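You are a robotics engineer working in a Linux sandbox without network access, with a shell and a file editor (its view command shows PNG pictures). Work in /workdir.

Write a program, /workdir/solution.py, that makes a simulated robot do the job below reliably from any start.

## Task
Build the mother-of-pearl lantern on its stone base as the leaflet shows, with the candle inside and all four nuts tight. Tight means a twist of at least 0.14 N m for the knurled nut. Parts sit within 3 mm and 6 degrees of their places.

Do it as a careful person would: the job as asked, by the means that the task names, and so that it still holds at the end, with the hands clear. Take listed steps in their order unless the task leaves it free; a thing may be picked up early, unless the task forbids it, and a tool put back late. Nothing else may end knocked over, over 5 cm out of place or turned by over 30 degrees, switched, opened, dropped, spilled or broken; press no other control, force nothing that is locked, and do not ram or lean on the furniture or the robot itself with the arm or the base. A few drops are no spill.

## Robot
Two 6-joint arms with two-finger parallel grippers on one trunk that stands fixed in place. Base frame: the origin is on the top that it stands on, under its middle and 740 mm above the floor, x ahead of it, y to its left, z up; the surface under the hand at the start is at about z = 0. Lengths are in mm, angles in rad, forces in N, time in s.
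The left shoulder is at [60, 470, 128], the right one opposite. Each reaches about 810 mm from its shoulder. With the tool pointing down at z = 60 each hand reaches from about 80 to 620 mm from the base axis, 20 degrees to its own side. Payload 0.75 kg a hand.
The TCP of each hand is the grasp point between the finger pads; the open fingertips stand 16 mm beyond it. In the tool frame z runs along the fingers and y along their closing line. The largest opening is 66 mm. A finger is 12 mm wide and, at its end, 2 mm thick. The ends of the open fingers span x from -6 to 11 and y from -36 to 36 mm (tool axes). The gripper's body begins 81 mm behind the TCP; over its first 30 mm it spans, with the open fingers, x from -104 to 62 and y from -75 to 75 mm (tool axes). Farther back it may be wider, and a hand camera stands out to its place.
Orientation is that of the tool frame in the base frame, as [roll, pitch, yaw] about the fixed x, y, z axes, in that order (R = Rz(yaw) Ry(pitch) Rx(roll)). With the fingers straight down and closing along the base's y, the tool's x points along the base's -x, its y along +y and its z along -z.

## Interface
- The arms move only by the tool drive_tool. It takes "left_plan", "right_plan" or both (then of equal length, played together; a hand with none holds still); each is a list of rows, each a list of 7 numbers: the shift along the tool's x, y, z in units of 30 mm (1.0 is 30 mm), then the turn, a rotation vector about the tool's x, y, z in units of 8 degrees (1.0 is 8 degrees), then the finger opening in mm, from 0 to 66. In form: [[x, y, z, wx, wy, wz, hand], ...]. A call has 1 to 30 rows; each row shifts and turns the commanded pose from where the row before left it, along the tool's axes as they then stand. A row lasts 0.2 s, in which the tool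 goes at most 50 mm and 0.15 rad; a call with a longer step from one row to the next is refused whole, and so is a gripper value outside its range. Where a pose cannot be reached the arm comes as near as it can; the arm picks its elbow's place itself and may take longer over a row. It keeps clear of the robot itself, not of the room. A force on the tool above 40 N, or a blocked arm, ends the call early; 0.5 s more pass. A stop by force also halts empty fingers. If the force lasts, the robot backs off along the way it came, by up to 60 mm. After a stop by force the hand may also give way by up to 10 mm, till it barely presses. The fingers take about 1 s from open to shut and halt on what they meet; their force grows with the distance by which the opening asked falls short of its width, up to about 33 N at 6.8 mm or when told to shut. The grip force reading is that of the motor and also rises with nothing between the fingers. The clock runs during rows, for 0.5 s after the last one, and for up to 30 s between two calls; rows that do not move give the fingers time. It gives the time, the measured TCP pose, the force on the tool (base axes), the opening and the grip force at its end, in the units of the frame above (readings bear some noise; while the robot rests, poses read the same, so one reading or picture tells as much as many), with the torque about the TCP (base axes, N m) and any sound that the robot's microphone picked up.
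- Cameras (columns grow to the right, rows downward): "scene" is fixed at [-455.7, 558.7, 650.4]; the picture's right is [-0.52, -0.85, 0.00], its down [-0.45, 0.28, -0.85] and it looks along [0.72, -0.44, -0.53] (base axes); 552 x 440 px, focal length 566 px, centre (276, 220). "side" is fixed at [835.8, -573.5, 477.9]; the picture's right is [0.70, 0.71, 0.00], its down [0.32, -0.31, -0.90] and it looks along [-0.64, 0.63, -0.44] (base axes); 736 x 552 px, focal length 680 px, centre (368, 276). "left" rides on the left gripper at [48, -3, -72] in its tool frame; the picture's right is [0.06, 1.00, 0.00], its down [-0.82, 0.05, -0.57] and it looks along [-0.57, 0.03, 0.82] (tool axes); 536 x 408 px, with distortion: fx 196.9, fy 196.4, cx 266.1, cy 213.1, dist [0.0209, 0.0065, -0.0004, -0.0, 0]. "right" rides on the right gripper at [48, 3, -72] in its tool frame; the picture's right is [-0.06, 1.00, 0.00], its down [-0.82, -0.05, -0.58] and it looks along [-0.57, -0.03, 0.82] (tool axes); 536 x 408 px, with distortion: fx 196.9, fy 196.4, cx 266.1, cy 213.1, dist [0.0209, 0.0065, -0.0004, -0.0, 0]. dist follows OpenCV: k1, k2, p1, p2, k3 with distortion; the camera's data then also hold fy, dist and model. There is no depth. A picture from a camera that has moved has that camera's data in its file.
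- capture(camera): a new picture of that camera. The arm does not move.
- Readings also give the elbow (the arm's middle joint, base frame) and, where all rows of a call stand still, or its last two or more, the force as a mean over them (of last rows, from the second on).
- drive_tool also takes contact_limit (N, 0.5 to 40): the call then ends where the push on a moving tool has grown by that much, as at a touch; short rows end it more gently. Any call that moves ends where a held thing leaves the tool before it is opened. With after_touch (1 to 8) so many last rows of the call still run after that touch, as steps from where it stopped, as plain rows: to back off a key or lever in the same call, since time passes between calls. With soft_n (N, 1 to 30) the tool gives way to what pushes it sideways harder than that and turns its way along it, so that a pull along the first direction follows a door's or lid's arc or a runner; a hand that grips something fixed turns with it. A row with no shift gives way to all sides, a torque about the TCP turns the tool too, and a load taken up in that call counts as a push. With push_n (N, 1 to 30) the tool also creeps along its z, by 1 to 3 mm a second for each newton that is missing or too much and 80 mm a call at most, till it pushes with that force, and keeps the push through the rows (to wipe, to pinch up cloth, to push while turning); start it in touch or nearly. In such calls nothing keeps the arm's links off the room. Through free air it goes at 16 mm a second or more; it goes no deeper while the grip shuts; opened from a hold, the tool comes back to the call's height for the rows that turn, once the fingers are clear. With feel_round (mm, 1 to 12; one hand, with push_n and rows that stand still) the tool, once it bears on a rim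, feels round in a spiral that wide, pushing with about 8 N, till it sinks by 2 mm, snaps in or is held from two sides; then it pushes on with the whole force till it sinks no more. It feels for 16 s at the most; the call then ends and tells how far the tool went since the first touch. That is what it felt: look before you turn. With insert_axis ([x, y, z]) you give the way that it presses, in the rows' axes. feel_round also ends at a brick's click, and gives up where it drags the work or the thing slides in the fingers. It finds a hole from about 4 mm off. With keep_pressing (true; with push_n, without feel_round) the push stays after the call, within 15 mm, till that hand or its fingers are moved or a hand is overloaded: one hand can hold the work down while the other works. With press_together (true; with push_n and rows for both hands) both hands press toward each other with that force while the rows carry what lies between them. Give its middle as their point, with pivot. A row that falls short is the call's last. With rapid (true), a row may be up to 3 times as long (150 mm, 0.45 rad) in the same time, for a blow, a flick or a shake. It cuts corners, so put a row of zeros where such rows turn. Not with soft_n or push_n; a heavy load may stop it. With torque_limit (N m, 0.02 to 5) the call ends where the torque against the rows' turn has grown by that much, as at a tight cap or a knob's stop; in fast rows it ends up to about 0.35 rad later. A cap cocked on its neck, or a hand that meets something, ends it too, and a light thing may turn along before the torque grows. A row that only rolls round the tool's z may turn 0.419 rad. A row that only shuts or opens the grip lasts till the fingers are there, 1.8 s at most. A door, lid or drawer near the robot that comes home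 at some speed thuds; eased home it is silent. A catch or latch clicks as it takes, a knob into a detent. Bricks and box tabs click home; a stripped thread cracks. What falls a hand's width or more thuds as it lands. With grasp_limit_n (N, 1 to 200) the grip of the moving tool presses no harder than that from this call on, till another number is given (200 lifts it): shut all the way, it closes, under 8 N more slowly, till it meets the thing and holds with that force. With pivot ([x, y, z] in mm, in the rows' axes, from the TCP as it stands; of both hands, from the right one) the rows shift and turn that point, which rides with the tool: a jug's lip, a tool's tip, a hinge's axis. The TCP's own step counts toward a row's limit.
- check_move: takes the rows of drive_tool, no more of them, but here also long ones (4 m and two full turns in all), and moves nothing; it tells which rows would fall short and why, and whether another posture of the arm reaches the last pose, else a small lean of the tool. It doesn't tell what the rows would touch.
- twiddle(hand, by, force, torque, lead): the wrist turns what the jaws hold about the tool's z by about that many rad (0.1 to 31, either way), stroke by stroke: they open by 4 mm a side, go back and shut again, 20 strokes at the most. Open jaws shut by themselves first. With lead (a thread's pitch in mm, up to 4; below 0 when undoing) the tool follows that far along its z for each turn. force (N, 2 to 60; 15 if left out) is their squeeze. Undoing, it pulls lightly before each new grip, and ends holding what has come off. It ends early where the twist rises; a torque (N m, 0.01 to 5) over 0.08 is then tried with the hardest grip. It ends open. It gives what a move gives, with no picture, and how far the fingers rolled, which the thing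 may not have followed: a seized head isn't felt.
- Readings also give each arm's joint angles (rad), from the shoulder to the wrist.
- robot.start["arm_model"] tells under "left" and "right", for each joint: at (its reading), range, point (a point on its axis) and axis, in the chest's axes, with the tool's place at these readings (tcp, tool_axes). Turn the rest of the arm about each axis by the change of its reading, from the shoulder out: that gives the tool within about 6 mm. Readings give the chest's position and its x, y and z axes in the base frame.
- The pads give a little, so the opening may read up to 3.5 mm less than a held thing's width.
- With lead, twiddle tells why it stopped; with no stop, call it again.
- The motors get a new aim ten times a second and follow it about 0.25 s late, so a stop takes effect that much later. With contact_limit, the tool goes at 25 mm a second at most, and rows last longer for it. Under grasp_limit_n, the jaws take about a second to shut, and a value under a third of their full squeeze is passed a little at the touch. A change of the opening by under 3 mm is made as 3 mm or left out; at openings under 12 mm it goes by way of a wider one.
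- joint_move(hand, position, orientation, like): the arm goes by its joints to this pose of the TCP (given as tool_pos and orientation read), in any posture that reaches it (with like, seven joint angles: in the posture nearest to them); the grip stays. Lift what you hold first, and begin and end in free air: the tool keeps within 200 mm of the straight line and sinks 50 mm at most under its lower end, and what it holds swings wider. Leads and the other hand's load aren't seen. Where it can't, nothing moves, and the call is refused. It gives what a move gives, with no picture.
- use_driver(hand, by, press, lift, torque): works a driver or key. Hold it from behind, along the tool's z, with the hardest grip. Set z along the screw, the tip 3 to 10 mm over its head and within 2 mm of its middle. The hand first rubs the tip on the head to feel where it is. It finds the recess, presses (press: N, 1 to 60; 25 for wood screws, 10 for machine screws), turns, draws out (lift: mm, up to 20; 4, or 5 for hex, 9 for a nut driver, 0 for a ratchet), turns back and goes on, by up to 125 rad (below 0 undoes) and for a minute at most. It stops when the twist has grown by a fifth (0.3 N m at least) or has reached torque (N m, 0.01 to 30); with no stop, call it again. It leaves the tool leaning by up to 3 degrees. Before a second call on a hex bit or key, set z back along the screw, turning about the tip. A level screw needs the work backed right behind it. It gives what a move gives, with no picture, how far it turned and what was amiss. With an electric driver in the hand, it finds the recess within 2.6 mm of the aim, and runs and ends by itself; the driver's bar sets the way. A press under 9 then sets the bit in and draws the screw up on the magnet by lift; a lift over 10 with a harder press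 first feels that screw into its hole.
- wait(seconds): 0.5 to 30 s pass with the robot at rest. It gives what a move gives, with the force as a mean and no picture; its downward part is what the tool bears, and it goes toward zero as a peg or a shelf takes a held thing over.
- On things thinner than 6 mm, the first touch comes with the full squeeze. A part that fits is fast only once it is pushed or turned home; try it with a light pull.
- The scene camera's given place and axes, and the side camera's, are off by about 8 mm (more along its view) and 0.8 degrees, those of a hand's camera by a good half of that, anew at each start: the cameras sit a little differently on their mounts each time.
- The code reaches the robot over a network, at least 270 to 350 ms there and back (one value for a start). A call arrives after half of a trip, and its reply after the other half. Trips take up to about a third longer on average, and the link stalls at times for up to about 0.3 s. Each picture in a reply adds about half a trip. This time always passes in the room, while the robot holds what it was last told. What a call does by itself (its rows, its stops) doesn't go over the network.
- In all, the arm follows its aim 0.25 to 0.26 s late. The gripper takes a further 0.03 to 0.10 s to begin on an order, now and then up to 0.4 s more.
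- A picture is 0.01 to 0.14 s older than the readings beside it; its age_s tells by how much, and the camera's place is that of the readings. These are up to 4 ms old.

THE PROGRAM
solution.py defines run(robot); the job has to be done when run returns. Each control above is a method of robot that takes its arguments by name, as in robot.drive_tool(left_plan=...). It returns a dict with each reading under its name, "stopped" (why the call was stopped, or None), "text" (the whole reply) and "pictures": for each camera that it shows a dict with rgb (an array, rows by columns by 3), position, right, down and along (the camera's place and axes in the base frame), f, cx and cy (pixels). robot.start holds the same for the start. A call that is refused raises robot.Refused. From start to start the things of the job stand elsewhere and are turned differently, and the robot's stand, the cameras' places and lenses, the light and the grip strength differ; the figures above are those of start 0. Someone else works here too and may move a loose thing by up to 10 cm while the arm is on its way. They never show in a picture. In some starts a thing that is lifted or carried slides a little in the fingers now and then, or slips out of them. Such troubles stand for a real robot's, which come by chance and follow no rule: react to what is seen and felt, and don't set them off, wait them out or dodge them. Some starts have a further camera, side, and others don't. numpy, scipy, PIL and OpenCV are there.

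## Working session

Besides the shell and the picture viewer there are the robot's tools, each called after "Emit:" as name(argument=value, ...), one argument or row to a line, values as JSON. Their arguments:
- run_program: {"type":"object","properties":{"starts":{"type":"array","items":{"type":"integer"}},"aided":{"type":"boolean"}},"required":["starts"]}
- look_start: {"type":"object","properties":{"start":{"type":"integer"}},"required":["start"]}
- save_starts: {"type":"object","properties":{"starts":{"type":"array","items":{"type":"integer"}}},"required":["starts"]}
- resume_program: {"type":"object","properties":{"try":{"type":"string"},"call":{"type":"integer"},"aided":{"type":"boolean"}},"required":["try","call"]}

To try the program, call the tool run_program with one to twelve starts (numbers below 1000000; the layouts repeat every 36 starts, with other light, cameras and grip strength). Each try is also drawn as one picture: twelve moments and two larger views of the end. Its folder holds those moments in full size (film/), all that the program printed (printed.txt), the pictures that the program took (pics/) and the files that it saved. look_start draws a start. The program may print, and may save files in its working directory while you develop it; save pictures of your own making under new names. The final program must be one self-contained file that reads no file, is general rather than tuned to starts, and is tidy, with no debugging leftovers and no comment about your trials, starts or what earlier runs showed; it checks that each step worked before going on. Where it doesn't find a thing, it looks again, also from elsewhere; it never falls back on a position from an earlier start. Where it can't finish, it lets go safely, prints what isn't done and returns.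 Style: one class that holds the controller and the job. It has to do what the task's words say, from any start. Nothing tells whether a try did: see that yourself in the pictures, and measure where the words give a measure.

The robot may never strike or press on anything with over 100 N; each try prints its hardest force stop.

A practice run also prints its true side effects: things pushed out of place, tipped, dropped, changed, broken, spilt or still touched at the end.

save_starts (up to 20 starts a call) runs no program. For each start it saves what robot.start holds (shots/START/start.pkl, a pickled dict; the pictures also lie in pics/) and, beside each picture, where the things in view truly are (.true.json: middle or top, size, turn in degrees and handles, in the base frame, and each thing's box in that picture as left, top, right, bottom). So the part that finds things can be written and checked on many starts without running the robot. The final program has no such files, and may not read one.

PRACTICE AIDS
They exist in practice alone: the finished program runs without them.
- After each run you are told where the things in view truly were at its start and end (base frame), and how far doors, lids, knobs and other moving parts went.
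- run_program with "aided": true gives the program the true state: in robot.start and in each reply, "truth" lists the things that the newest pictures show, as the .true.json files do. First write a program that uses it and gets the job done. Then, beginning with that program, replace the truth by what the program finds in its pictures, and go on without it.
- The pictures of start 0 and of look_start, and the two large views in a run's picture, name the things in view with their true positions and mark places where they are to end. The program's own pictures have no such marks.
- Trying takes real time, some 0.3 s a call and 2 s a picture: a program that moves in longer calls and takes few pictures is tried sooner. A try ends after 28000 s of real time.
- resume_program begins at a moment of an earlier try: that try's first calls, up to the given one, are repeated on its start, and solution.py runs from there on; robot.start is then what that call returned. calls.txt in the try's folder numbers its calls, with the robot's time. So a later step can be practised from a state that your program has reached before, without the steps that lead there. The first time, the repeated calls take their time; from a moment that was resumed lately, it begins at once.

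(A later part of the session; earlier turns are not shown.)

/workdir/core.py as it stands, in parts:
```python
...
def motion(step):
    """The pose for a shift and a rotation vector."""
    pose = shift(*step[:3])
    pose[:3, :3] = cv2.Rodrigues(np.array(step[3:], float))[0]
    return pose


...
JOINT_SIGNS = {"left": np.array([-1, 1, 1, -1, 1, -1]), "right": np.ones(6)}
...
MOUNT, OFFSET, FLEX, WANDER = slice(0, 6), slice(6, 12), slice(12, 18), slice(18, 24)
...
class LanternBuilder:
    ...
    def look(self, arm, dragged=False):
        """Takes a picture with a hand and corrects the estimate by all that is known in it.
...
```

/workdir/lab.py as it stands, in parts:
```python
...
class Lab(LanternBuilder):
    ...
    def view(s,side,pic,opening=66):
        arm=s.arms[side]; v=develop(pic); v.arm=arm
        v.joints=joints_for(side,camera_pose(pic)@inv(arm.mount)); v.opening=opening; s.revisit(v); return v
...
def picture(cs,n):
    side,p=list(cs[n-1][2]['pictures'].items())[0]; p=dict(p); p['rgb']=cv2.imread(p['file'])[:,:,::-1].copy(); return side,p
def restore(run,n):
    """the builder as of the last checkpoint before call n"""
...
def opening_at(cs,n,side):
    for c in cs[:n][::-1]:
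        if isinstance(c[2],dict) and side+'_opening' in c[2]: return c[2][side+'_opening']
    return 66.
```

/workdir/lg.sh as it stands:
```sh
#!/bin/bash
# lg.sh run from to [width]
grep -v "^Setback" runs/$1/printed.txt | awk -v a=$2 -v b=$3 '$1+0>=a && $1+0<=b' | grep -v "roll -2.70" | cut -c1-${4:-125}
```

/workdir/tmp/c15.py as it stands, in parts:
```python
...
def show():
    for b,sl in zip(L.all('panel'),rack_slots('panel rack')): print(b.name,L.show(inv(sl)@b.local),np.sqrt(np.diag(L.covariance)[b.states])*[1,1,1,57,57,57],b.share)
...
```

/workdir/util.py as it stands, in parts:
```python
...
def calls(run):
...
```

```bash
cd /workdir && for d in runs/026_*; do echo == $d; grep -h TROUBLE $d/printed.txt | sort | uniq -c | head -8; grep -h "tight at" $d/printed.txt | sed 's/base//' | cut -c1-100; done; ./lg.sh 026_start178 380 520 170 | grep -E "TAKE|LEAVE|TROUBLE" | head -30
```

```text
== runs/026_start166
      1  332 TROUBLE the panel has slid in the fingers
      1  344 TROUBLE the panel has slid in the fingers
      1  389 TROUBLE the panel has slid in the fingers
      1  403 TROUBLE the panel has slid in the fingers
      1  418 TROUBLE the panel has slid in the fingers
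      1  755 TROUBLE the frame has slid in the fingers
      1  868 TROUBLE the nut is not where it was
 863   tight at 0.7, twist 0.263  (331.1 -58.4 0.0 | 0.0 0.0 -4.5)
 987   tight at 0.5, twist 0.251  (327.5 -59.0 0.0 | 0.0 0.0 -4.2)
1080   tight at 0.8, twist 0.254  (324.0 -59.1 0.0 | 0.0 0.0 -5.7)
1180   tight at 0.9, twist 0.263  (325.3 -59.9 0.0 | 0.0 0.0 -6.9)
== runs/026_start168
      1  806 TROUBLE the nut is not where it was
 705   tight at 0.8, twist 0.270  (330.5 2.4 0.0 | 0.0 0.0 0.2)
 801   tight at 0.7, twist 0.264  (328.9 -1.0 0.0 | 0.0 0.0 1.0)
 940   tight at 0.3, twist 0.260  (328.1 6.8 0.0 | 0.0 0.0 3.8)
1031   tight at 0.7, twist 0.257  (331.0 1.1 0.0 | 0.0 0.0 -0.4)
== runs/026_start169
      1  310 TROUBLE the panel has slid in the fingers
      1  321 TROUBLE the panel has slid in the fingers
      1  387 TROUBLE the panel is not where it was left
      1  424 TROUBLE the panel has slid in the fingers
 698   tight at 1.0, twist 0.255  (332.4 -94.3 0.0 | 0.0 0.0 0.5)
 783   tight at 1.2, twist 0.270  (330.8 -96.9 0.0 | 0.0 0.0 -2.0)
 871   tight at 0.9, twist 0.250  (327.4 -101.7 0.0 | 0.0 0.0 -1.3)
 954   tight at 0.9, twist 0.260  (327.9 -102.4 0.0 | 0.0 0.0 -2.0)
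== runs/026_start170
      1   63 TROUBLE the nut slipped out of the fingers
      1  105 TROUBLE the cup is not where it was
      1  492 TROUBLE the panel has slid in the fingers
      1  504 TROUBLE the panel has slid in the fingers
      1  710 TROUBLE the frame has slid in the fingers
 821   tight at 0.6, twist 0.262  (336.2 -104.9 0.0 | 0.0 0.0 -4.6)
 916   tight at 0.6, twist 0.276  (331.6 -108.7 0.0 | 0.0 0.0 -4.6)
1010   tight at 1.0, twist 0.253  (330.5 -109.2 0.0 | 0.0 0.0 -4.5)
1105   tight at 1.0, twist 0.256  (329.7 -110.5 0.0 | 0.0 0.0 -6.2)
== runs/026_start171
      1  697 TROUBLE the nut slipped out of the fingers
 683   tight at 0.3, twist 0.264  (333.8 0.1 0.0 | 0.0 0.0 -1.0)
 841   tight at 0.6, twist 0.250  (333.4 1.1 0.0 | 0.0 0.0 -0.3)
 944   tight at 0.3, twist 0.241  (331.5 -4.0 0.0 | 0.0 0.0 -3.3)
1069   tight at 0.1, twist 0.254  (333.2 1.1 0.0 | 0.0 0.0 -1.0)
== runs/026_start172
 765   tight at 0.4, twist 0.280  (279.1 -55.4 0.0 | 0.0 0.0 92.6)
 868   tight at 0.6, twist 0.270  (279.7 -60.9 0.0 | 0.0 0.0 90.6)
 952   tight at 0.6, twist 0.272  (276.2 -67.8 0.0 | 0.0 0.0 93.0)
1056   tight at 0.4, twist 0.274  (278.2 -68.1 0.0 | 0.0 0.0 91.9)
== runs/026_start174
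      1  466 TROUBLE the panel has slid in the fingers
 817   tight at 1.3, twist 0.262  (332.5 -102.7 0.0 | 0.0 0.0 -2.4)
 900   tight at 1.0, twist 0.263  (328.5 -106.4 0.0 | 0.0 0.0 -2.1)
 995   tight at 1.0, twist 0.251  (326.4 -105.5 0.0 | 0.0 0.0 -2.0)
1086   tight at 1.1, twist 0.258  (325.7 -107.7 0.0 | 0.0 0.0 -2.8)
== runs/026_start175
      1  883 TROUBLE the nut has slid in the fingers
 760   tight at 0.5, twist 0.235  (282.3 -53.2 0.0 | 0.0 0.0 -1.7)
 856   tight at 0.8, twist 0.243  (281.6 -54.4 0.0 | 0.0 0.0 -1.5)
 967   tight at 0.3, twist 0.244  (279.1 -54.5 0.0 | 0.0 0.0 -0.5)
1068   tight at 0.8, twist 0.244  (284.6 -60.6 0.0 | 0.0 0.0 -6.1)
== runs/026_start176
      1   85 TROUBLE the cup slipped out of the fingers
      1  103 TROUBLE the cup is not to be seen
      1  517 TROUBLE the pane has slid in the fingers
 692   tight at 0.9, twist 0.288  (331.5 -3.8 0.0 | 0.0 0.0 -0.1)
 797   tight at 0.8, twist 0.263  (331.7 -9.1 0.0 | 0.0 0.0 -4.2)
 889   tight at 0.6, twist 0.259  (331.7 -7.2 0.0 | 0.0 0.0 -4.3)
1011   tight at 0.1, twist 0.264  (332.0 -5.9 0.0 | 0.0 0.0 -3.2)
== runs/026_start177
 757   tight at 0.7, twist 0.260  (330.6 -103.0 0.0 | 0.0 0.0 -1.2)
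 864   tight at 0.5, twist 0.262  (327.7 -104.8 0.0 | 0.0 0.0 -1.5)
 962   tight at 0.4, twist 0.265  (325.2 -106.7 0.0 | 0.0 0.0 -0.2)
1045   tight at 1.0, twist 0.257  (324.5 -107.3 0.0 | 0.0 0.0 -1.1)
== runs/026_start178
      1  302 TROUBLE the panel has slid in the fingers
      1  312 TROUBLE the panel has slid in the fingers
      1  322 TROUBLE the panel has slid in the fingers
      1  332 TROUBLE the panel has slid in the fingers
      1  342 TROUBLE the panel has slid in the fingers
      1  352 TROUBLE the panel has slid in the fingers
      1  362 TROUBLE the panel has slid in the fingers
      1  372 TROUBLE the panel has slid in the fingers
== runs/026_start179
      1   60 TROUBLE the nut is not where it was
      1  335 TROUBLE the panel has slid in the fingers
      1  381 TROUBLE the panel has slid in the fingers
      1  392 TROUBLE the panel has slid in the fingers
      1  403 TROUBLE the panel has slid in the fingers
 869   tight at 0.7, twist 0.252  (322.9 -50.0 0.0 | 0.0 0.0 -0.9)
 958   tight at 0.7, twist 0.309  (321.1 -52.5 0.0 | 0.0 0.0 -0.7)
1048   tight at 0.9, twist 0.257  (317.7 -53.7 0.0 | 0.0 0.0 0.5)
1135   tight at 0.6, twist 0.283  (317.7 -53.3 0.0 | 0.0 0.0 0.3)
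 381 TROUBLE the panel has slid in the fingers
 381 LEAVE panel 2 left tilt 36 [329. -56.  36.] seat 0 q [-1.27  0.78  1.    0.63  1.2  -1.39] cost 13.2 drop 46
 411 TAKE panel 3 left tilt 36 [416. 121.   5.] seat None q [-0.96  0.46  1.68  0.77  0.82 -1.49] cost 0.4 drop 0
 421 LEAVE panel 3 left tilt 35 [ 285. -100.   36.] seat 1 q [-1.12  0.67  1.18 -0.38  0.76  0.7 ] cost 11.5 drop 42
 447 TAKE panel 4 left tilt 36 [413. 165.   4.] seat None q [-0.9   0.35  1.86  0.83  0.72 -1.52] cost 0.5 drop 0
 458 LEAVE panel 4 left tilt 36 [ 286. -100.   76.] seat None q [-1.12  0.62  1.13 -0.36  0.83  0.67] cost 2.4 drop 0
 480 TAKE panel 4 right tilt -6 [ 287. -100.   76.] seat None q [ 1.04  0.34  1.47 -0.03  1.41 -0.54] cost 0.0 drop 0
 493 LEAVE panel 4 right tilt -6 [ 330. -144.   36.] seat 2 q [0.84 0.34 1.62 0.1  1.24 0.78] cost 3.9 drop 6
 515 TROUBLE no hand can bring a panel to its place
 515 TROUBLE no hand can bring a panel to its place
 515 TROUBLE no hand can bring a panel to its place
 515 TROUBLE no hand can bring a panel to its place
 515 TROUBLE no hand can bring a panel to its place
 515 TROUBLE no hand can bring a panel to its place
 515 TROUBLE no hand can bring a panel to its place
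 515 TROUBLE no hand can bring a panel to its place
 515 TROUBLE no hand can bring a panel to its place
 515 TROUBLE no hand can bring a panel to its place
 515 TROUBLE no hand can bring a panel to its place
 515 TROUBLE no hand can bring a panel to its place
 515 TROUBLE no hand can bring a panel to its place
 515 TROUBLE no hand can bring a panel to its place
```

View /workdir/runs/026_start178/film.png

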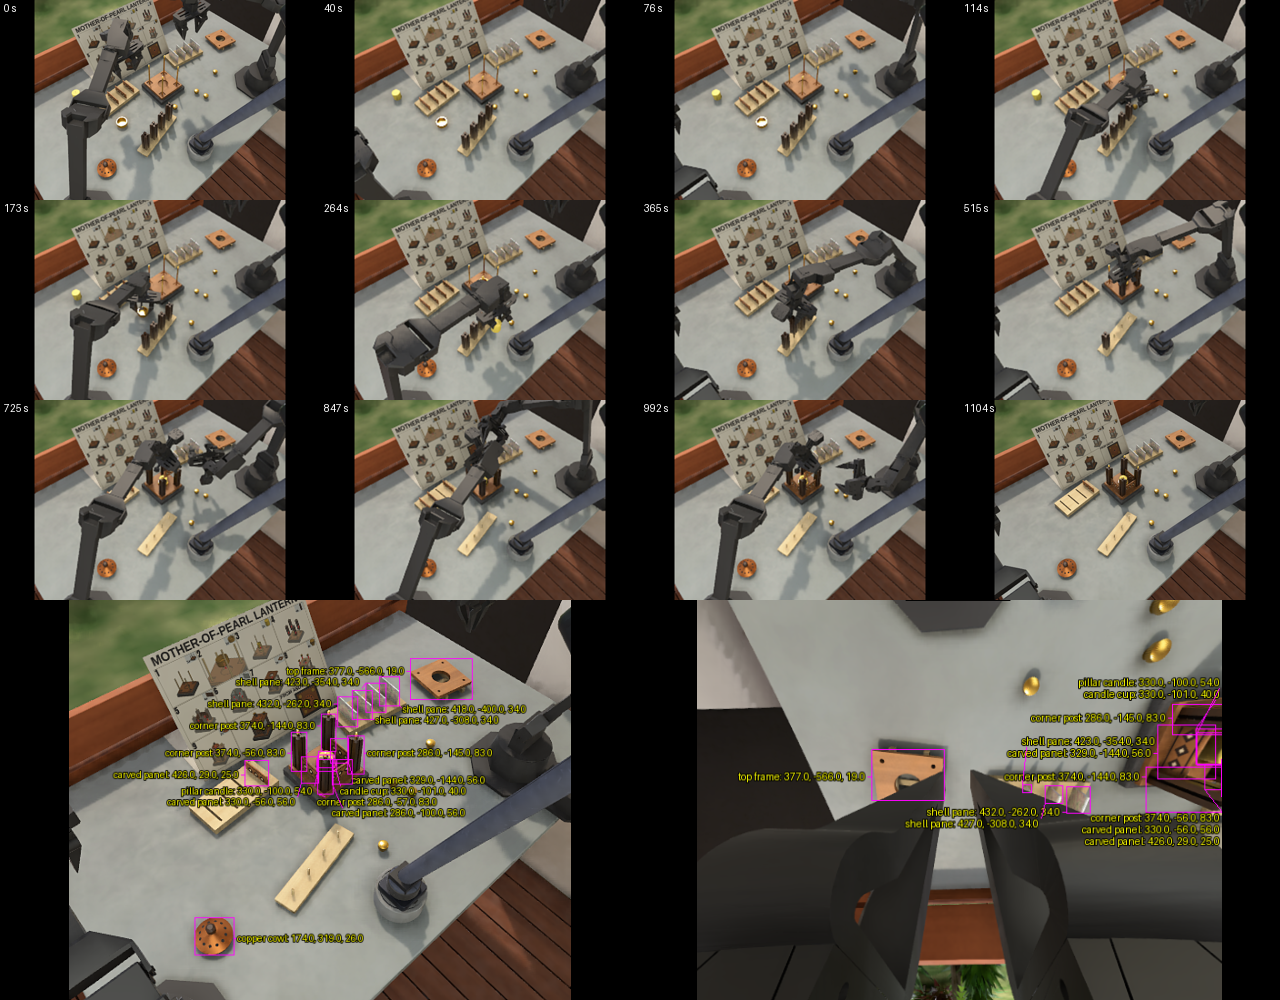

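```bash
cd /workdir && ./lg.sh 026_start178 280 412 190 | grep -v "^Setback" | head -80; for d in runs/024_*; do echo $d $(grep -h TROUBLE $d/printed.txt | grep -c "panel has slid"); done
```

```text
 280   to -2.0: (-1.0 0.3 0.2 | 0.2 1.3 0.0) share 0.42 (0.1 0.1 -0.3 | 0.3 -1.6 -0.2)
 284 left (-0.2 0.3 -0.1 | 0.0 0.1 -0.1) share 0.55
 284 TAKE panel 2 left tilt 36 [421.  73.   5.] seat None q [-1.01  0.58  1.46  0.72  0.92 -1.44] cost 0.4 drop 0
 289 confirm 0.4545307494954653 0.9153481550116366
 291 take miss [ 1.3 -0.4 -0.9] [-0.1  0.2  0.4] share 0.34
 292 gripped 2.7 of 4.0 32.7
 294 held (-2.4 -0.2 1.5 | -0.6 -1.6 -0.0) share 0.67
 294 LEAVE panel 2 left tilt 34 [ 285. -100.   36.] seat 1 q [-1.12  0.66  1.19 -0.37  0.77  0.69] cost 12.0 drop 44
 302 TROUBLE the panel has slid in the fingers
 302 LEAVE panel 2 left tilt 36 [ 286. -101.   36.] seat 1 q [-1.11  0.65  1.21 -0.41  0.74  0.73] cost 11.5 drop 40
 312 TROUBLE the panel has slid in the fingers
 312 LEAVE panel 2 left tilt 36 [ 286. -101.   36.] seat 1 q [-1.11  0.66  1.21 -0.41  0.73  0.74] cost 13.0 drop 46
 322 TROUBLE the panel has slid in the fingers
 322 LEAVE panel 2 left tilt 36 [ 286. -101.   36.] seat 1 q [-1.11  0.65  1.22 -0.42  0.74  0.74] cost 11.5 drop 40
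 332 TROUBLE the panel has slid in the fingers
 332 LEAVE panel 2 left tilt 35 [ 286. -101.   36.] seat 1 q [-1.12  0.67  1.21 -0.4   0.74  0.73] cost 15.0 drop 48
 342 TROUBLE the panel has slid in the fingers
 342 LEAVE panel 2 left tilt 36 [ 286. -100.   36.] seat 1 q [-1.11  0.65  1.22 -0.42  0.74  0.74] cost 11.9 drop 42
 352 TROUBLE the panel has slid in the fingers
 352 LEAVE panel 2 left tilt 35 [ 286. -100.   36.] seat 1 q [-1.11  0.67  1.21 -0.41  0.73  0.74] cost 15.2 drop 48
 362 TROUBLE the panel has slid in the fingers
 362 LEAVE panel 2 left tilt 36 [ 286. -100.   36.] seat 1 q [-1.11  0.65  1.21 -0.42  0.74  0.74] cost 11.5 drop 40
 372 TROUBLE the panel has slid in the fingers
 372 LEAVE panel 2 left tilt 35 [329. -56.  36.] seat 0 q [-1.27  0.79  1.    0.62  1.19 -1.4 ] cost 19.9 drop 48
 381 TROUBLE the panel has slid in the fingers
 381 LEAVE panel 2 left tilt 36 [329. -56.  36.] seat 0 q [-1.27  0.78  1.    0.63  1.2  -1.39] cost 13.2 drop 46
 392   to 104.2: (-1.9 -0.8 105.3 | -0.2 0.4 -0.1) share 0.73 (-0.4 0.0 0.3 | -0.1 0.0 -0.1)
 395   to 104.2: (0.3 -0.4 104.3 | -0.2 -0.1 -0.1) share 0.71 (0.1 0.1 -0.1 | -0.0 -0.2 -0.0)
 398   to 94.2: (-0.9 -1.5 97.4 | -0.5 0.6 -0.4) share 0.68 (0.2 0.1 -0.2 | -0.1 -0.4 -0.1)
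 401   wiggle 94.2: (-0.8 -0.7 94.1 | -0.4 0.4 -0.4) share 0.70 (0.1 0.2 -0.2 | -0.1 -0.1 -0.1)
 404   to 82.2: (0.8 0.5 85.4 | -0.4 0.0 -0.1) share 0.71 (0.1 0.2 -0.2 | -0.1 -0.1 -0.2)
 407   to 46.0: (-1.0 -0.8 47.0 | -0.3 0.6 -0.3) share 0.65 (0.2 0.2 -0.1 | -0.1 -0.4 -0.2)
 410 left (0.0 -0.4 -0.0 | 0.1 0.0 0.2) share 0.31
 411 left (-0.0 -0.4 -1.9 | 0.1 0.1 0.1) share 0.66
 411 TAKE panel 3 left tilt 36 [416. 121.   5.] seat None q [-0.96  0.46  1.68  0.77  0.82 -1.49] cost 0.4 drop 0
runs/024_start144 0
runs/024_start148 1
runs/024_start149 0
runs/024_start150 1
runs/024_start152 1
runs/024_start153 0
runs/024_start155 0
runs/024_start157 0
runs/024_start158 1
runs/024_start159 0
runs/024_start161 0
runs/024_start164 0
```

```bash
cd /workdir && cat tmp/fake.py; cat tmp/addlay.py; cat lab.py; cat ov.py
```

```text
import sys; sys.path[:0]=['/workdir']
from lab import *
class Fake(Lab):
    def follow(s,arm,path,opening=None,learn=True):
        arm.joints=path[-1]; arm.opening=arm.opening if opening is None else opening; s.rows+=len(path)
    def set_grip(s,arm,o): arm.opening=o or s.width; s.reading={arm.side+'_finger_force':0}
    def look(s,arm,dragged=False):
        for b in s.bodies: b.share=b.group_share=0.7
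    def restate(s,arm): pass
    def catch_thread(s,arm,seat,grip): arm.joints=np.r_[arm.joints[:5],2.7]; return True
    def roll(s,arm,w,*a,**k): arm.joints=np.r_[arm.joints[:5],w]; return w>0
    def firm_up(s,arm):
        for n in s.all("nut"):
            if n.slack: n.local=PARTS["nut"].seats[n.seat]
        return 0.3
    def take(s,h): s.width=h.grasp.width; super().take(h)
    def note(s,*a):
        if a[0] in('TAKE','LEAVE','TROUBLE'):
            s.moves_+=1
            if a[0]=='TROUBLE': pickle.dump({k:v for k,v in s.__dict__.items() if k!='robot'},open('/workdir/tmp/stuck%s.pkl'%s.key,'wb')); raise SystemError(a[1])
            if s.verbose: print(*a)
            elif a[0]=='LEAVE' and a[1].startswith('nut') and s.key=='x': print(*a)
            elif a[0]=='LEAVE': s.log.append(a[1][:5].strip()+a[2][0].upper()+a[3][5:]+('' if 'seat None' not in a[4] else '*')+('' if a[4].endswith('drop 0') else 'd'+a[4].split()[-1]))
def sim(lay,verbose,key):
    L=Fake(start_of(0)); L.key=key; L.verbose=verbose; L.rows=L.moves_=0; L.log=[]
    for b in L.bodies:
        if b.name in lay: b.local=lay[b.name]
    for a in L.arms.values(): a.joints=joints_for(a.side,outward_pose(a.side,*PARKED))
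    t=time.time(); L.middle,L.middle_doubt=L.base.local[1,3],0
    try: L.make_room(); L.build(); r='ok'
    except (RuntimeError,SystemError) as e: r=str(e)
    return '%s moves %d rows %d %.0fs\n   '%(r,L.moves_,L.rows,time.time()-t)+' '.join(L.log)
if __name__=='__main__':
    lays=pickle.load(open('/workdir/tmp/layouts.pkl','rb'))
    for k,lay in lays.items():
        if len(sys.argv)==1 or k.split('start')[1] in sys.argv[1:]: print(k,lay['base 1'][:2,3].round(),sim(lay,len(sys.argv)==2,k.split('start')[1]),flush=True)
import sys; sys.path[:0]=['/workdir']
from lab import *
lays=pickle.load(open('/workdir/tmp/layouts.pkl','rb')); print(list(lays))
for run in sorted(glob.glob('/workdir/runs/%s_*'%sys.argv[1])):
    d=pickle.load(open(sorted(glob.glob(run+'/ck*.pkl'))[0],'rb'))
    lays[run.split('/')[-1]]={b.name:b.local for b in d['bodies'] if b.parent is None}
pickle.dump(lays,open('/workdir/tmp/layouts.pkl','wb'))
import os; os.environ['OPENBLAS_NUM_THREADS']='1'
import sys; sys.path.insert(0,'/workdir')
import types
core=types.ModuleType('core'); sys.modules['core']=core
exec(compile(open('/workdir/core.py').read(),'/workdir/core.py','exec'),core.__dict__); exec(compile(open('/workdir/dev.py').read(),'/workdir/dev.py','exec'),core.__dict__)
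from core import *
import time,pickle,glob,json
from util import *
class Lab(LanternBuilder):
    def __init__(s,start): super().__init__(Record(start=start,n0=0,calls=[]))
    def view(s,side,pic,opening=66):
        arm=s.arms[side]; v=develop(pic); v.arm=arm
        v.joints=joints_for(side,camera_pose(pic)@inv(arm.mount)); v.opening=opening; s.revisit(v); return v
    def keep(s,view): pass
    def checkpoint(s,kind): pass
def overlay(view,scale=2):
    im=cv2.resize(np.clip(view.rgb[:,:,::-1],0,255).astype(np.uint8),None,fx=scale,fy=scale,interpolation=cv2.INTER_CUBIC)
    for places,support,share in getattr(view,'marks',{}).values():
        for (u,v),g in zip(places,support):
            col=(255,0,255) if share<0.25 else (0,255,0) if g>0.3 else (0,200,255) if g>0.1 else (0,0,255)
            cv2.circle(im,(int(((u+.5)*scale-.5)*16),int(((v+.5)*scale-.5)*16)),18,col,-1,cv2.LINE_AA,4)
    return im
def start_of(n): return pickle.load(open(f'/workdir/shots/{n}/start.pkl','rb'))
def truth(n):
    T={}
    for f in glob.glob(f'/workdir/shots/{n%36}/pics/*.true.json'):
        for t in json.load(open(f))['things']: T[(t['name'],*t['centre'])]=t
    return list(T.values())
def picture(cs,n):
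    side,p=list(cs[n-1][2]['pictures'].items())[0]; p=dict(p); p['rgb']=cv2.imread(p['file'])[:,:,::-1].copy(); return side,p
def restore(run,n):
    """the builder as of the last checkpoint before call n"""
    f=[f for f in sorted(glob.glob(f'/workdir/runs/{run}/ck*.pkl')) if int(f[-8:-4])<n][-1]
    L=Lab.__new__(Lab); L.__dict__.update(pickle.load(open(f,'rb'))); L.robot=Record(n0=n,calls=[])
    for b in L.bodies: b.form=SHAPES[b.kind]; b.__dict__.setdefault("rank",0); b.__dict__.setdefault("tried",[])
    L.__dict__.setdefault('middle',L.base.local[1,3] if L.base.local is not None else 0); L.__dict__.setdefault('middle_doubt',0)
    for a in L.arms.values(): a.__dict__.setdefault('goal',a.joints); a.__dict__.setdefault('beyond',np.zeros(6))
    L.__dict__.setdefault('stands', []); L.__dict__.setdefault('setbacks', 0)
    return L
def opening_at(cs,n,side):
    for c in cs[:n][::-1]:
        if isinstance(c[2],dict) and side+'_opening' in c[2]: return c[2][side+'_opening']
    return 66.
"""ov.py run n1 n2 ... [crop=x0,y0,x1,y1] [cols=3] [scale=..]: montage of overlays (or raw pictures with raw=1)"""
import sys,glob; sys.path.insert(0,'/workdir')
from util import *
run=sys.argv[1]; ns=[a for a in sys.argv[2:] if '=' not in a]; o=dict(a.split('=') for a in sys.argv[2:] if '=' in a)
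x0,y0,x1,y1=map(int,o.get('crop','0,0,536,408').split(','))
ims=[]
for n in ns:
    if o.get('raw'): im=cv2.resize(cv2.imread(calls(run)[1][int(n)-1][2]['pictures'].popitem()[1]['file']),None,fx=2,fy=2,interpolation=cv2.INTER_CUBIC)
    else: im=cv2.imread(f'/workdir/runs/{run}/o{int(n):04d}.jpg')
    ims.append(im[2*y0:2*y1,2*x0:2*x1])
cols=int(o.get('cols',min(3,len(ims)))); sc=float(o.get('scale',min(1.5,1500/cols/ims[0].shape[1])))
montage(ims,cols,'/workdir/tmp/a.jpg',ns,sc)
```

```bash
cd /workdir && ls tmp | grep src_; diff tmp/src_024/h_handling.py tmp/src_025/h_handling.py | head -120; ls runs/026_start178 | head -30
```

```text
src_014
src_015
src_018
src_021
src_023
src_024
src_025
src_026
70,72c70,71
<         eyes = [arm] + (self.watch(arm, station.rise) if part.kind in PLATES and station.parent is self.base else [])
<         for eye in eyes:
<             self.look(eye)
---
>         self.look(arm)
>         eyes = [arm]
74a74
>             eyes += self.watch(arm, station.rise) if part.kind in PLATES else []
132c132
<             for tries in range(3):
---
>             for tries, enough in enumerate((1.2, 1.2, 1.6, 2.0, 2.4)):
136c136
<                 if norm(miss()[:, :2].mean(0)) < 1.2 or not gate:
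---
>                 if norm(miss()[:, :2].mean(0)) < enough or not gate:
143c143
<                 if self.catch_thread(arm, station):
---
>                 if self.catch_thread(arm, station, grip):
198c198
<     def catch_thread(self, arm, seat):
---
>     def catch_thread(self, arm, seat, grip):
201d200
<         grip = arm.held.local
211c210
<         if offset[2] < THREAD + 3 and norm(offset[:2]) < 7:
---
>         if offset[2] < THREAD + 3 and norm(offset[:2]) < 4.5:
239c238
<             return knurl @ hold.like @ shift(z=-KNURL) @ hold.grasp.tool
---
>             return knurl @ hold.like @ shift(z=-KNURL) @ hold.grasp.tool @ shift(OUTWARD, 0, -0.5)
248c247
<             for tries in range(4):
---
>             for tries, enough in enumerate((0.9, 0.9, 0.9, 1.2, 1.5, 2.0)):
251c250
<                 if norm(miss[:2]) < 1.5 and abs(miss[2] + 0.5) < 3.2:
---
>                 if (abs(miss[:3]) < [enough, 2 * enough, 3.2]).all():
calls.pkl
calls.txt
ck0054.pkl
ck0069.pkl
ck0079.pkl
ck0088.pkl
ck0098.pkl
ck0109.pkl
ck0119.pkl
ck0130.pkl
ck0141.pkl
ck0153.pkl
ck0174.pkl
ck0184.pkl
ck0202.pkl
ck0210.pkl
ck0228.pkl
ck0236.pkl
ck0256.pkl
ck0268.pkl
ck0284.pkl
ck0294.pkl
ck0302.pkl
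ck0312.pkl
ck0322.pkl
ck0332.pkl
ck0342.pkl
ck0352.pkl
ck0362.pkl
ck0372.pkl
```

```bash
cd /workdir && cat > tmp/slide.py <<'E'
import sys; sys.path[:0]=['/workdir']
from lab import *
run=sys.argv[1]; cs=calls(run)[1]
for f in sorted(glob.glob(f'runs/{run}/ck*.pkl')):
    n=int(f[-8:-4])
    if int(sys.argv[2])<=n<=int(sys.argv[3]):
        L=restore(run,n+1)
        for a in L.arms.values():
            if a.held: print(n,a.side,L.show(inv(a.held.local)), L.show(a.mount@motion(a.errors[MOUNT])@inv(a.mount)), np.sqrt(L.covariance[a.held.states,a.held.states]).round(2))
for n in range(int(sys.argv[2]),int(sys.argv[2])+22): print(n+1,cs[n][0],cs[n][1].get('camera',''))
E
python tmp/slide.py 026_start178 290 400
```

```text
294 left (10.8 0.2 43.1 | 0.3 145.6 -0.7) (4.6 0.5 -8.7 | -0.1 -0.2 -0.1) [0.35 0.16 0.43 0.   0.01 0.  ]
302 left (11.2 0.2 46.7 | 0.4 143.9 -0.9) (4.6 0.5 -8.7 | -0.1 -0.2 -0.1) [0.26 0.22 0.23 0.   0.01 0.  ]
312 left (12.2 0.0 40.4 | 0.6 144.0 -0.9) (4.6 0.5 -8.7 | -0.1 -0.2 -0.1) [0.27 0.23 0.21 0.   0.   0.  ]
322 left (11.3 0.2 46.9 | 0.8 143.7 -1.2) (4.6 0.5 -8.6 | -0.1 -0.2 -0.1) [0.25 0.22 0.21 0.   0.01 0.  ]
332 left (11.1 -0.1 34.8 | 0.8 144.9 -1.1) (4.6 0.5 -8.6 | -0.1 -0.2 -0.1) [0.28 0.23 0.21 0.   0.   0.  ]
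342 left (11.1 0.0 45.2 | 0.9 143.8 -1.2) (4.6 0.5 -8.6 | -0.1 -0.2 -0.1) [0.24 0.21 0.21 0.   0.01 0.  ]
352 left (11.1 -0.1 34.7 | 0.9 144.8 -1.1) (4.6 0.5 -8.6 | -0.1 -0.2 -0.1) [0.27 0.23 0.2  0.   0.   0.  ]
362 left (11.4 -0.0 46.7 | 1.1 143.7 -1.2) (4.6 0.5 -8.6 | -0.1 -0.2 -0.1) [0.24 0.2  0.21 0.   0.01 0.  ]
372 left (10.8 -0.2 34.5 | 1.0 144.8 -1.1) (4.6 0.5 -8.6 | -0.1 -0.2 -0.1) [0.28 0.23 0.2  0.   0.   0.  ]
381 left (12.1 -0.0 40.7 | 1.0 144.3 -1.1) (4.6 0.5 -8.6 | -0.1 -0.2 -0.1) [0.24 0.2  0.25 0.   0.01 0.  ]
291 capture left
292 drive_tool 
293 drive_tool 
294 capture left
295 joint_move 
296 drive_tool 
297 drive_tool 
298 capture left
299 joint_move 
300 drive_tool 
301 drive_tool 
302 capture right
303 joint_move 
304 drive_tool 
305 drive_tool 
306 joint_move 
307 drive_tool 
308 capture left
309 joint_move 
310 drive_tool 
311 drive_tool 
312 capture right
```

```bash
cd /workdir && python ov.py 026_start178 302 312 322 332 381 389 crop=170,110,370,290 cols=3
```

```text
(no output)
```

View /workdir/tmp/a.jpg

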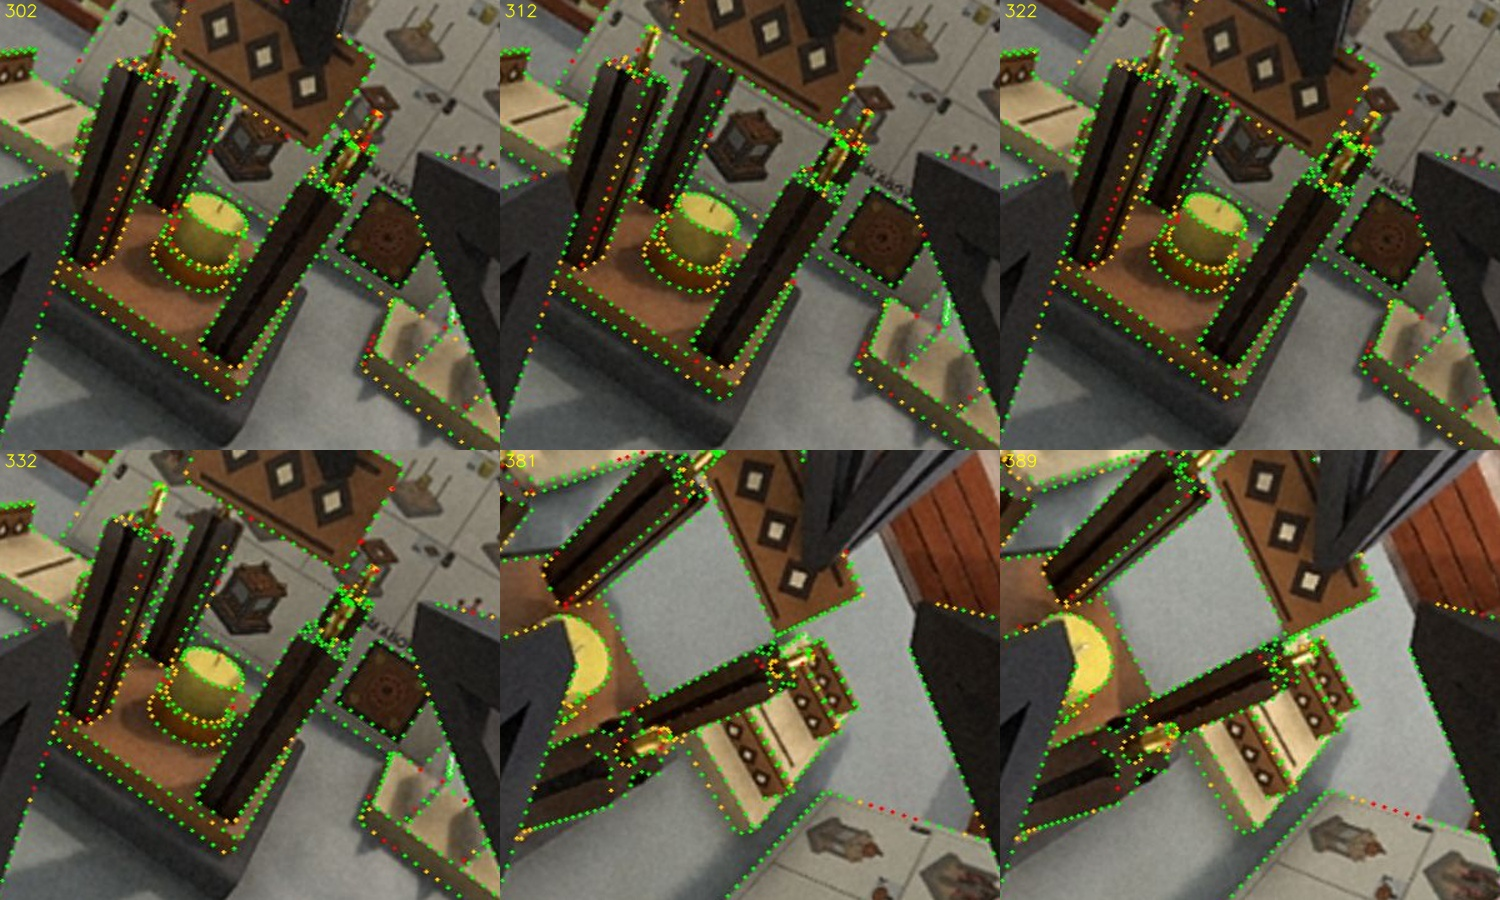

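```bash
cd /workdir && cat > tmp/slide2.py <<'E'
import sys; sys.path[:0]=['/workdir']
from lab import *
run=sys.argv[1]; cs=calls(run)[1]; n0,n1=int(sys.argv[2]),int(sys.argv[3])
L=restore(run,n0+1)
class R:
    n0=0; calls=[]
    def capture(s,camera): return dict(pictures={camera:picture(cs,s.n)[1]})
L.robot=R()
of=Lab.fit
def fit(s,view,bodies,least=0.25):
    r=of(s,view,bodies,least)
    if bodies[0].parent is not None and bodies[0].parent.kind=='arm' and bodies[0].kind!='finger': print('   fit',view.arm.side,bodies[0].name,r and round(r,2),s.show(inv(bodies[0].local)))
    return r
Lab.fit=fit
for n in range(n0+1,n1+1):
    name,kw,out=cs[n-1]
    if name=='capture':
        L.robot.n=n; a=L.arms[kw['camera']]; a.opening=opening_at(cs,n,a.side); a.travelled=[]
        v=L.look(a); print(n,a.side,[(b.side,(b.joints-np.delete(cs[n-2][2][b.side+'_joint angles'],2)*JOINT_SIGNS[b.side]).round(4).tolist()) for b in L.arms.values()])
E
python tmp/slide2.py 026_start178 312 332;  python ov.py 026_start178 312 322 crop=220,90,340,200 cols=2 raw=1 scale=3
```

```text
   fit left panel 2 0.48 (12.1 0.1 40.4 | 0.7 144.3 -1.1)
318 left [('left', [0.0013, 0.0009, -0.0003, -0.0004, 0.0019, 0.0032]), ('right', [1.8731, 0.5536, 0.6409, -1.6418, -0.2928, -1.0449])]
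   fit right panel 2 0.32 (12.3 0.1 44.4 | 0.8 147.1 -1.1)
   fit right panel 2 0.55 (11.3 0.2 46.9 | 0.8 143.7 -1.2)
322 right [('left', [0.0033, -0.0041, -0.0073, -0.0004, 0.0049, 0.0032]), ('right', [-0.0018, -0.0007, 0.0018, -0.001, 0.0005, -0.0006])]
   fit left panel 2 0.47 (11.3 0.1 46.8 | 0.7 143.6 -1.1)
328 left [('left', [0.0009, -0.0005, -0.0038, -0.0012, 0.0038, 0.0011]), ('right', [1.8772, 0.5613, 0.6368, -1.645, -0.2975, -1.0496])]
   fit right panel 2 0.27 (10.8 0.0 41.9 | 0.7 143.4 -1.1)
   fit right panel 2 0.67 (11.1 -0.1 34.8 | 0.8 144.9 -1.1)
332 right [('left', [0.0009, 0.0085, 0.0032, -0.0012, 0.0028, 0.0011]), ('right', [-0.0011, -0.0016, 0.0018, -0.0012, 0.0003, -0.0008])]
```

View /workdir/tmp/a.jpg

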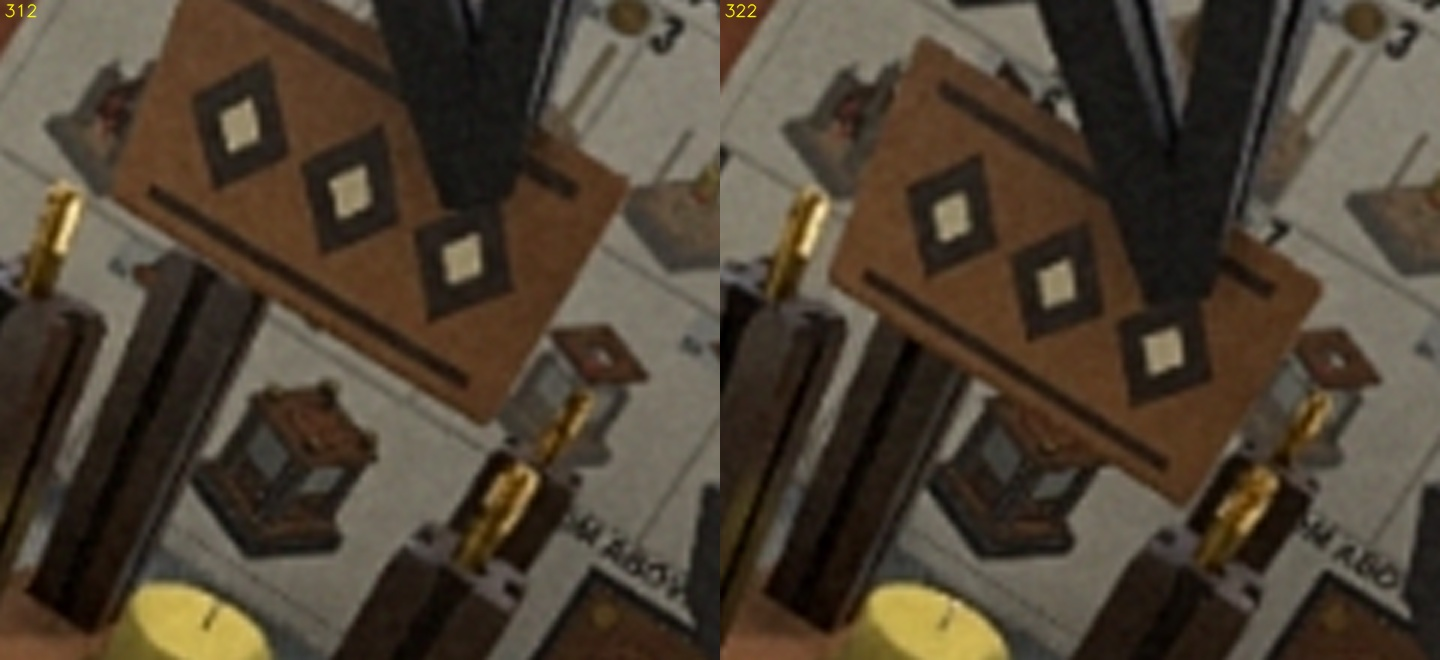

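```bash
cd /workdir && cat > tmp/slide3.py <<'E'
import sys; sys.path[:0]=['/workdir']
from lab import *
run=sys.argv[1]; cs=calls(run)[1]; n0,n1=int(sys.argv[2]),int(sys.argv[3])
for n in range(n0,n1+1):
    name,kw,out=cs[n-1]
    print(n,name,kw.get('camera',kw.get('hand',''.join(k for k in kw if 'plan' in k))),out.get('time_s'),out.get('left_tool_pos'),out.get('left_joint angles'), [p.get('age_s') for p in out.get('pictures',{}).values()], [p['position'] for p in out.get('pictures',{}).values()])
print(cs[n1-1][2].keys())
E
python tmp/slide3.py 026_start178 313 342
```

```text
313 joint_move right 651.6 [287.4, -111.5, 198.6] [1.114, 0.588, 0.0, 0.934, 0.309, 1.054, -0.571] [] []
314 drive_tool right_plan 658.5 [287.7, -111.1, 200.2] [1.114, 0.585, 0.0, 0.935, 0.309, 1.054, -0.571] [] []
315 drive_tool right_plan 661.5 [287.5, -111.0, 201.1] [1.112, 0.583, 0.0, 0.935, 0.309, 1.054, -0.571] [] []
316 joint_move left 662.6 [287.5, -111.0, 201.3] [1.112, 0.583, 0.0, 0.935, 0.309, 1.054, -0.571] [] []
317 drive_tool left_plan 663.8 [285.6, -113.2, 190.0] [1.117, 0.595, 0.0, 0.948, 0.311, 1.04, -0.579] [] []
318 capture left None None None [0.1] [array([286. , -32.3, 218.5])]
319 joint_move right 665.5 [285.6, -113.2, 188.8] [1.117, 0.597, 0.0, 0.949, 0.311, 1.038, -0.579] [] []
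320 drive_tool right_plan 672.4 [285.2, -112.9, 185.9] [1.119, 0.599, 0.0, 0.953, 0.311, 1.037, -0.579] [] []
321 drive_tool right_plan 675.8 [284.9, -113.1, 184.8] [1.119, 0.6, 0.0, 0.955, 0.311, 1.037, -0.579] [] []
322 capture right None None None [0.11] [array([  92.2, -149. ,  200.5])]
323 joint_move right 677.7 [284.8, -113.1, 184.3] [1.119, 0.6, 0.0, 0.955, 0.311, 1.037, -0.579] [] []
324 drive_tool right_plan 684.6 [284.8, -113.3, 183.1] [1.119, 0.602, 0.0, 0.956, 0.311, 1.037, -0.579] [] []
325 drive_tool right_plan 687.7 [284.7, -113.4, 182.6] [1.119, 0.602, 0.0, 0.956, 0.311, 1.035, -0.579] [] []
326 joint_move left 688.7 [284.7, -113.7, 182.8] [1.119, 0.604, 0.0, 0.956, 0.311, 1.035, -0.579] [] []
327 drive_tool left_plan 690.3 [287.0, -111.3, 196.5] [1.112, 0.59, 0.0, 0.941, 0.314, 1.051, -0.585] [] []
328 capture left None None None [0.109] [array([287.5, -30.6, 225.2])]
329 joint_move right 691.9 [287.5, -111.5, 197.8] [1.112, 0.588, 0.0, 0.937, 0.314, 1.052, -0.585] [] []
330 drive_tool right_plan 698.8 [287.9, -111.3, 202.3] [1.112, 0.583, 0.0, 0.934, 0.314, 1.052, -0.585] [] []
331 drive_tool right_plan 702.0 [287.9, -111.1, 203.7] [1.112, 0.581, 0.0, 0.934, 0.314, 1.052, -0.585] [] []
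332 capture right None None None [0.11] [array([  94.2, -148.5,  202.8])]
333 joint_move right 703.9 [287.7, -111.3, 204.8] [1.112, 0.579, 0.0, 0.932, 0.316, 1.052, -0.585] [] []
334 drive_tool right_plan 710.9 [287.8, -111.1, 207.0] [1.11, 0.576, 0.0, 0.932, 0.316, 1.054, -0.585] [] []
335 drive_tool right_plan 713.9 [287.8, -111.0, 208.1] [1.11, 0.576, 0.0, 0.932, 0.316, 1.054, -0.585] [] []
336 joint_move left 714.9 [287.8, -110.9, 208.4] [1.11, 0.574, 0.0, 0.932, 0.316, 1.054, -0.585] [] []
337 drive_tool left_plan 716.5 [286.3, -112.0, 182.8] [1.117, 0.599, 0.0, 0.962, 0.305, 1.033, -0.581] [] []
338 capture left None None None [0.086] [array([286.3, -31.8, 212.1])]
339 joint_move right 718.1 [286.0, -112.2, 181.6] [1.117, 0.6, 0.0, 0.962, 0.305, 1.035, -0.581] [] []
340 drive_tool right_plan 725.1 [285.6, -112.4, 179.9] [1.119, 0.606, 0.0, 0.96, 0.305, 1.037, -0.581] [] []
341 drive_tool right_plan 728.3 [285.4, -112.5, 179.4] [1.119, 0.606, 0.0, 0.958, 0.304, 1.037, -0.581] [] []
342 capture right None None None [0.086] [array([  92. , -148.3,  200.3])]
dict_keys(['stopped', 'text', 'taken', 'pictures'])
```

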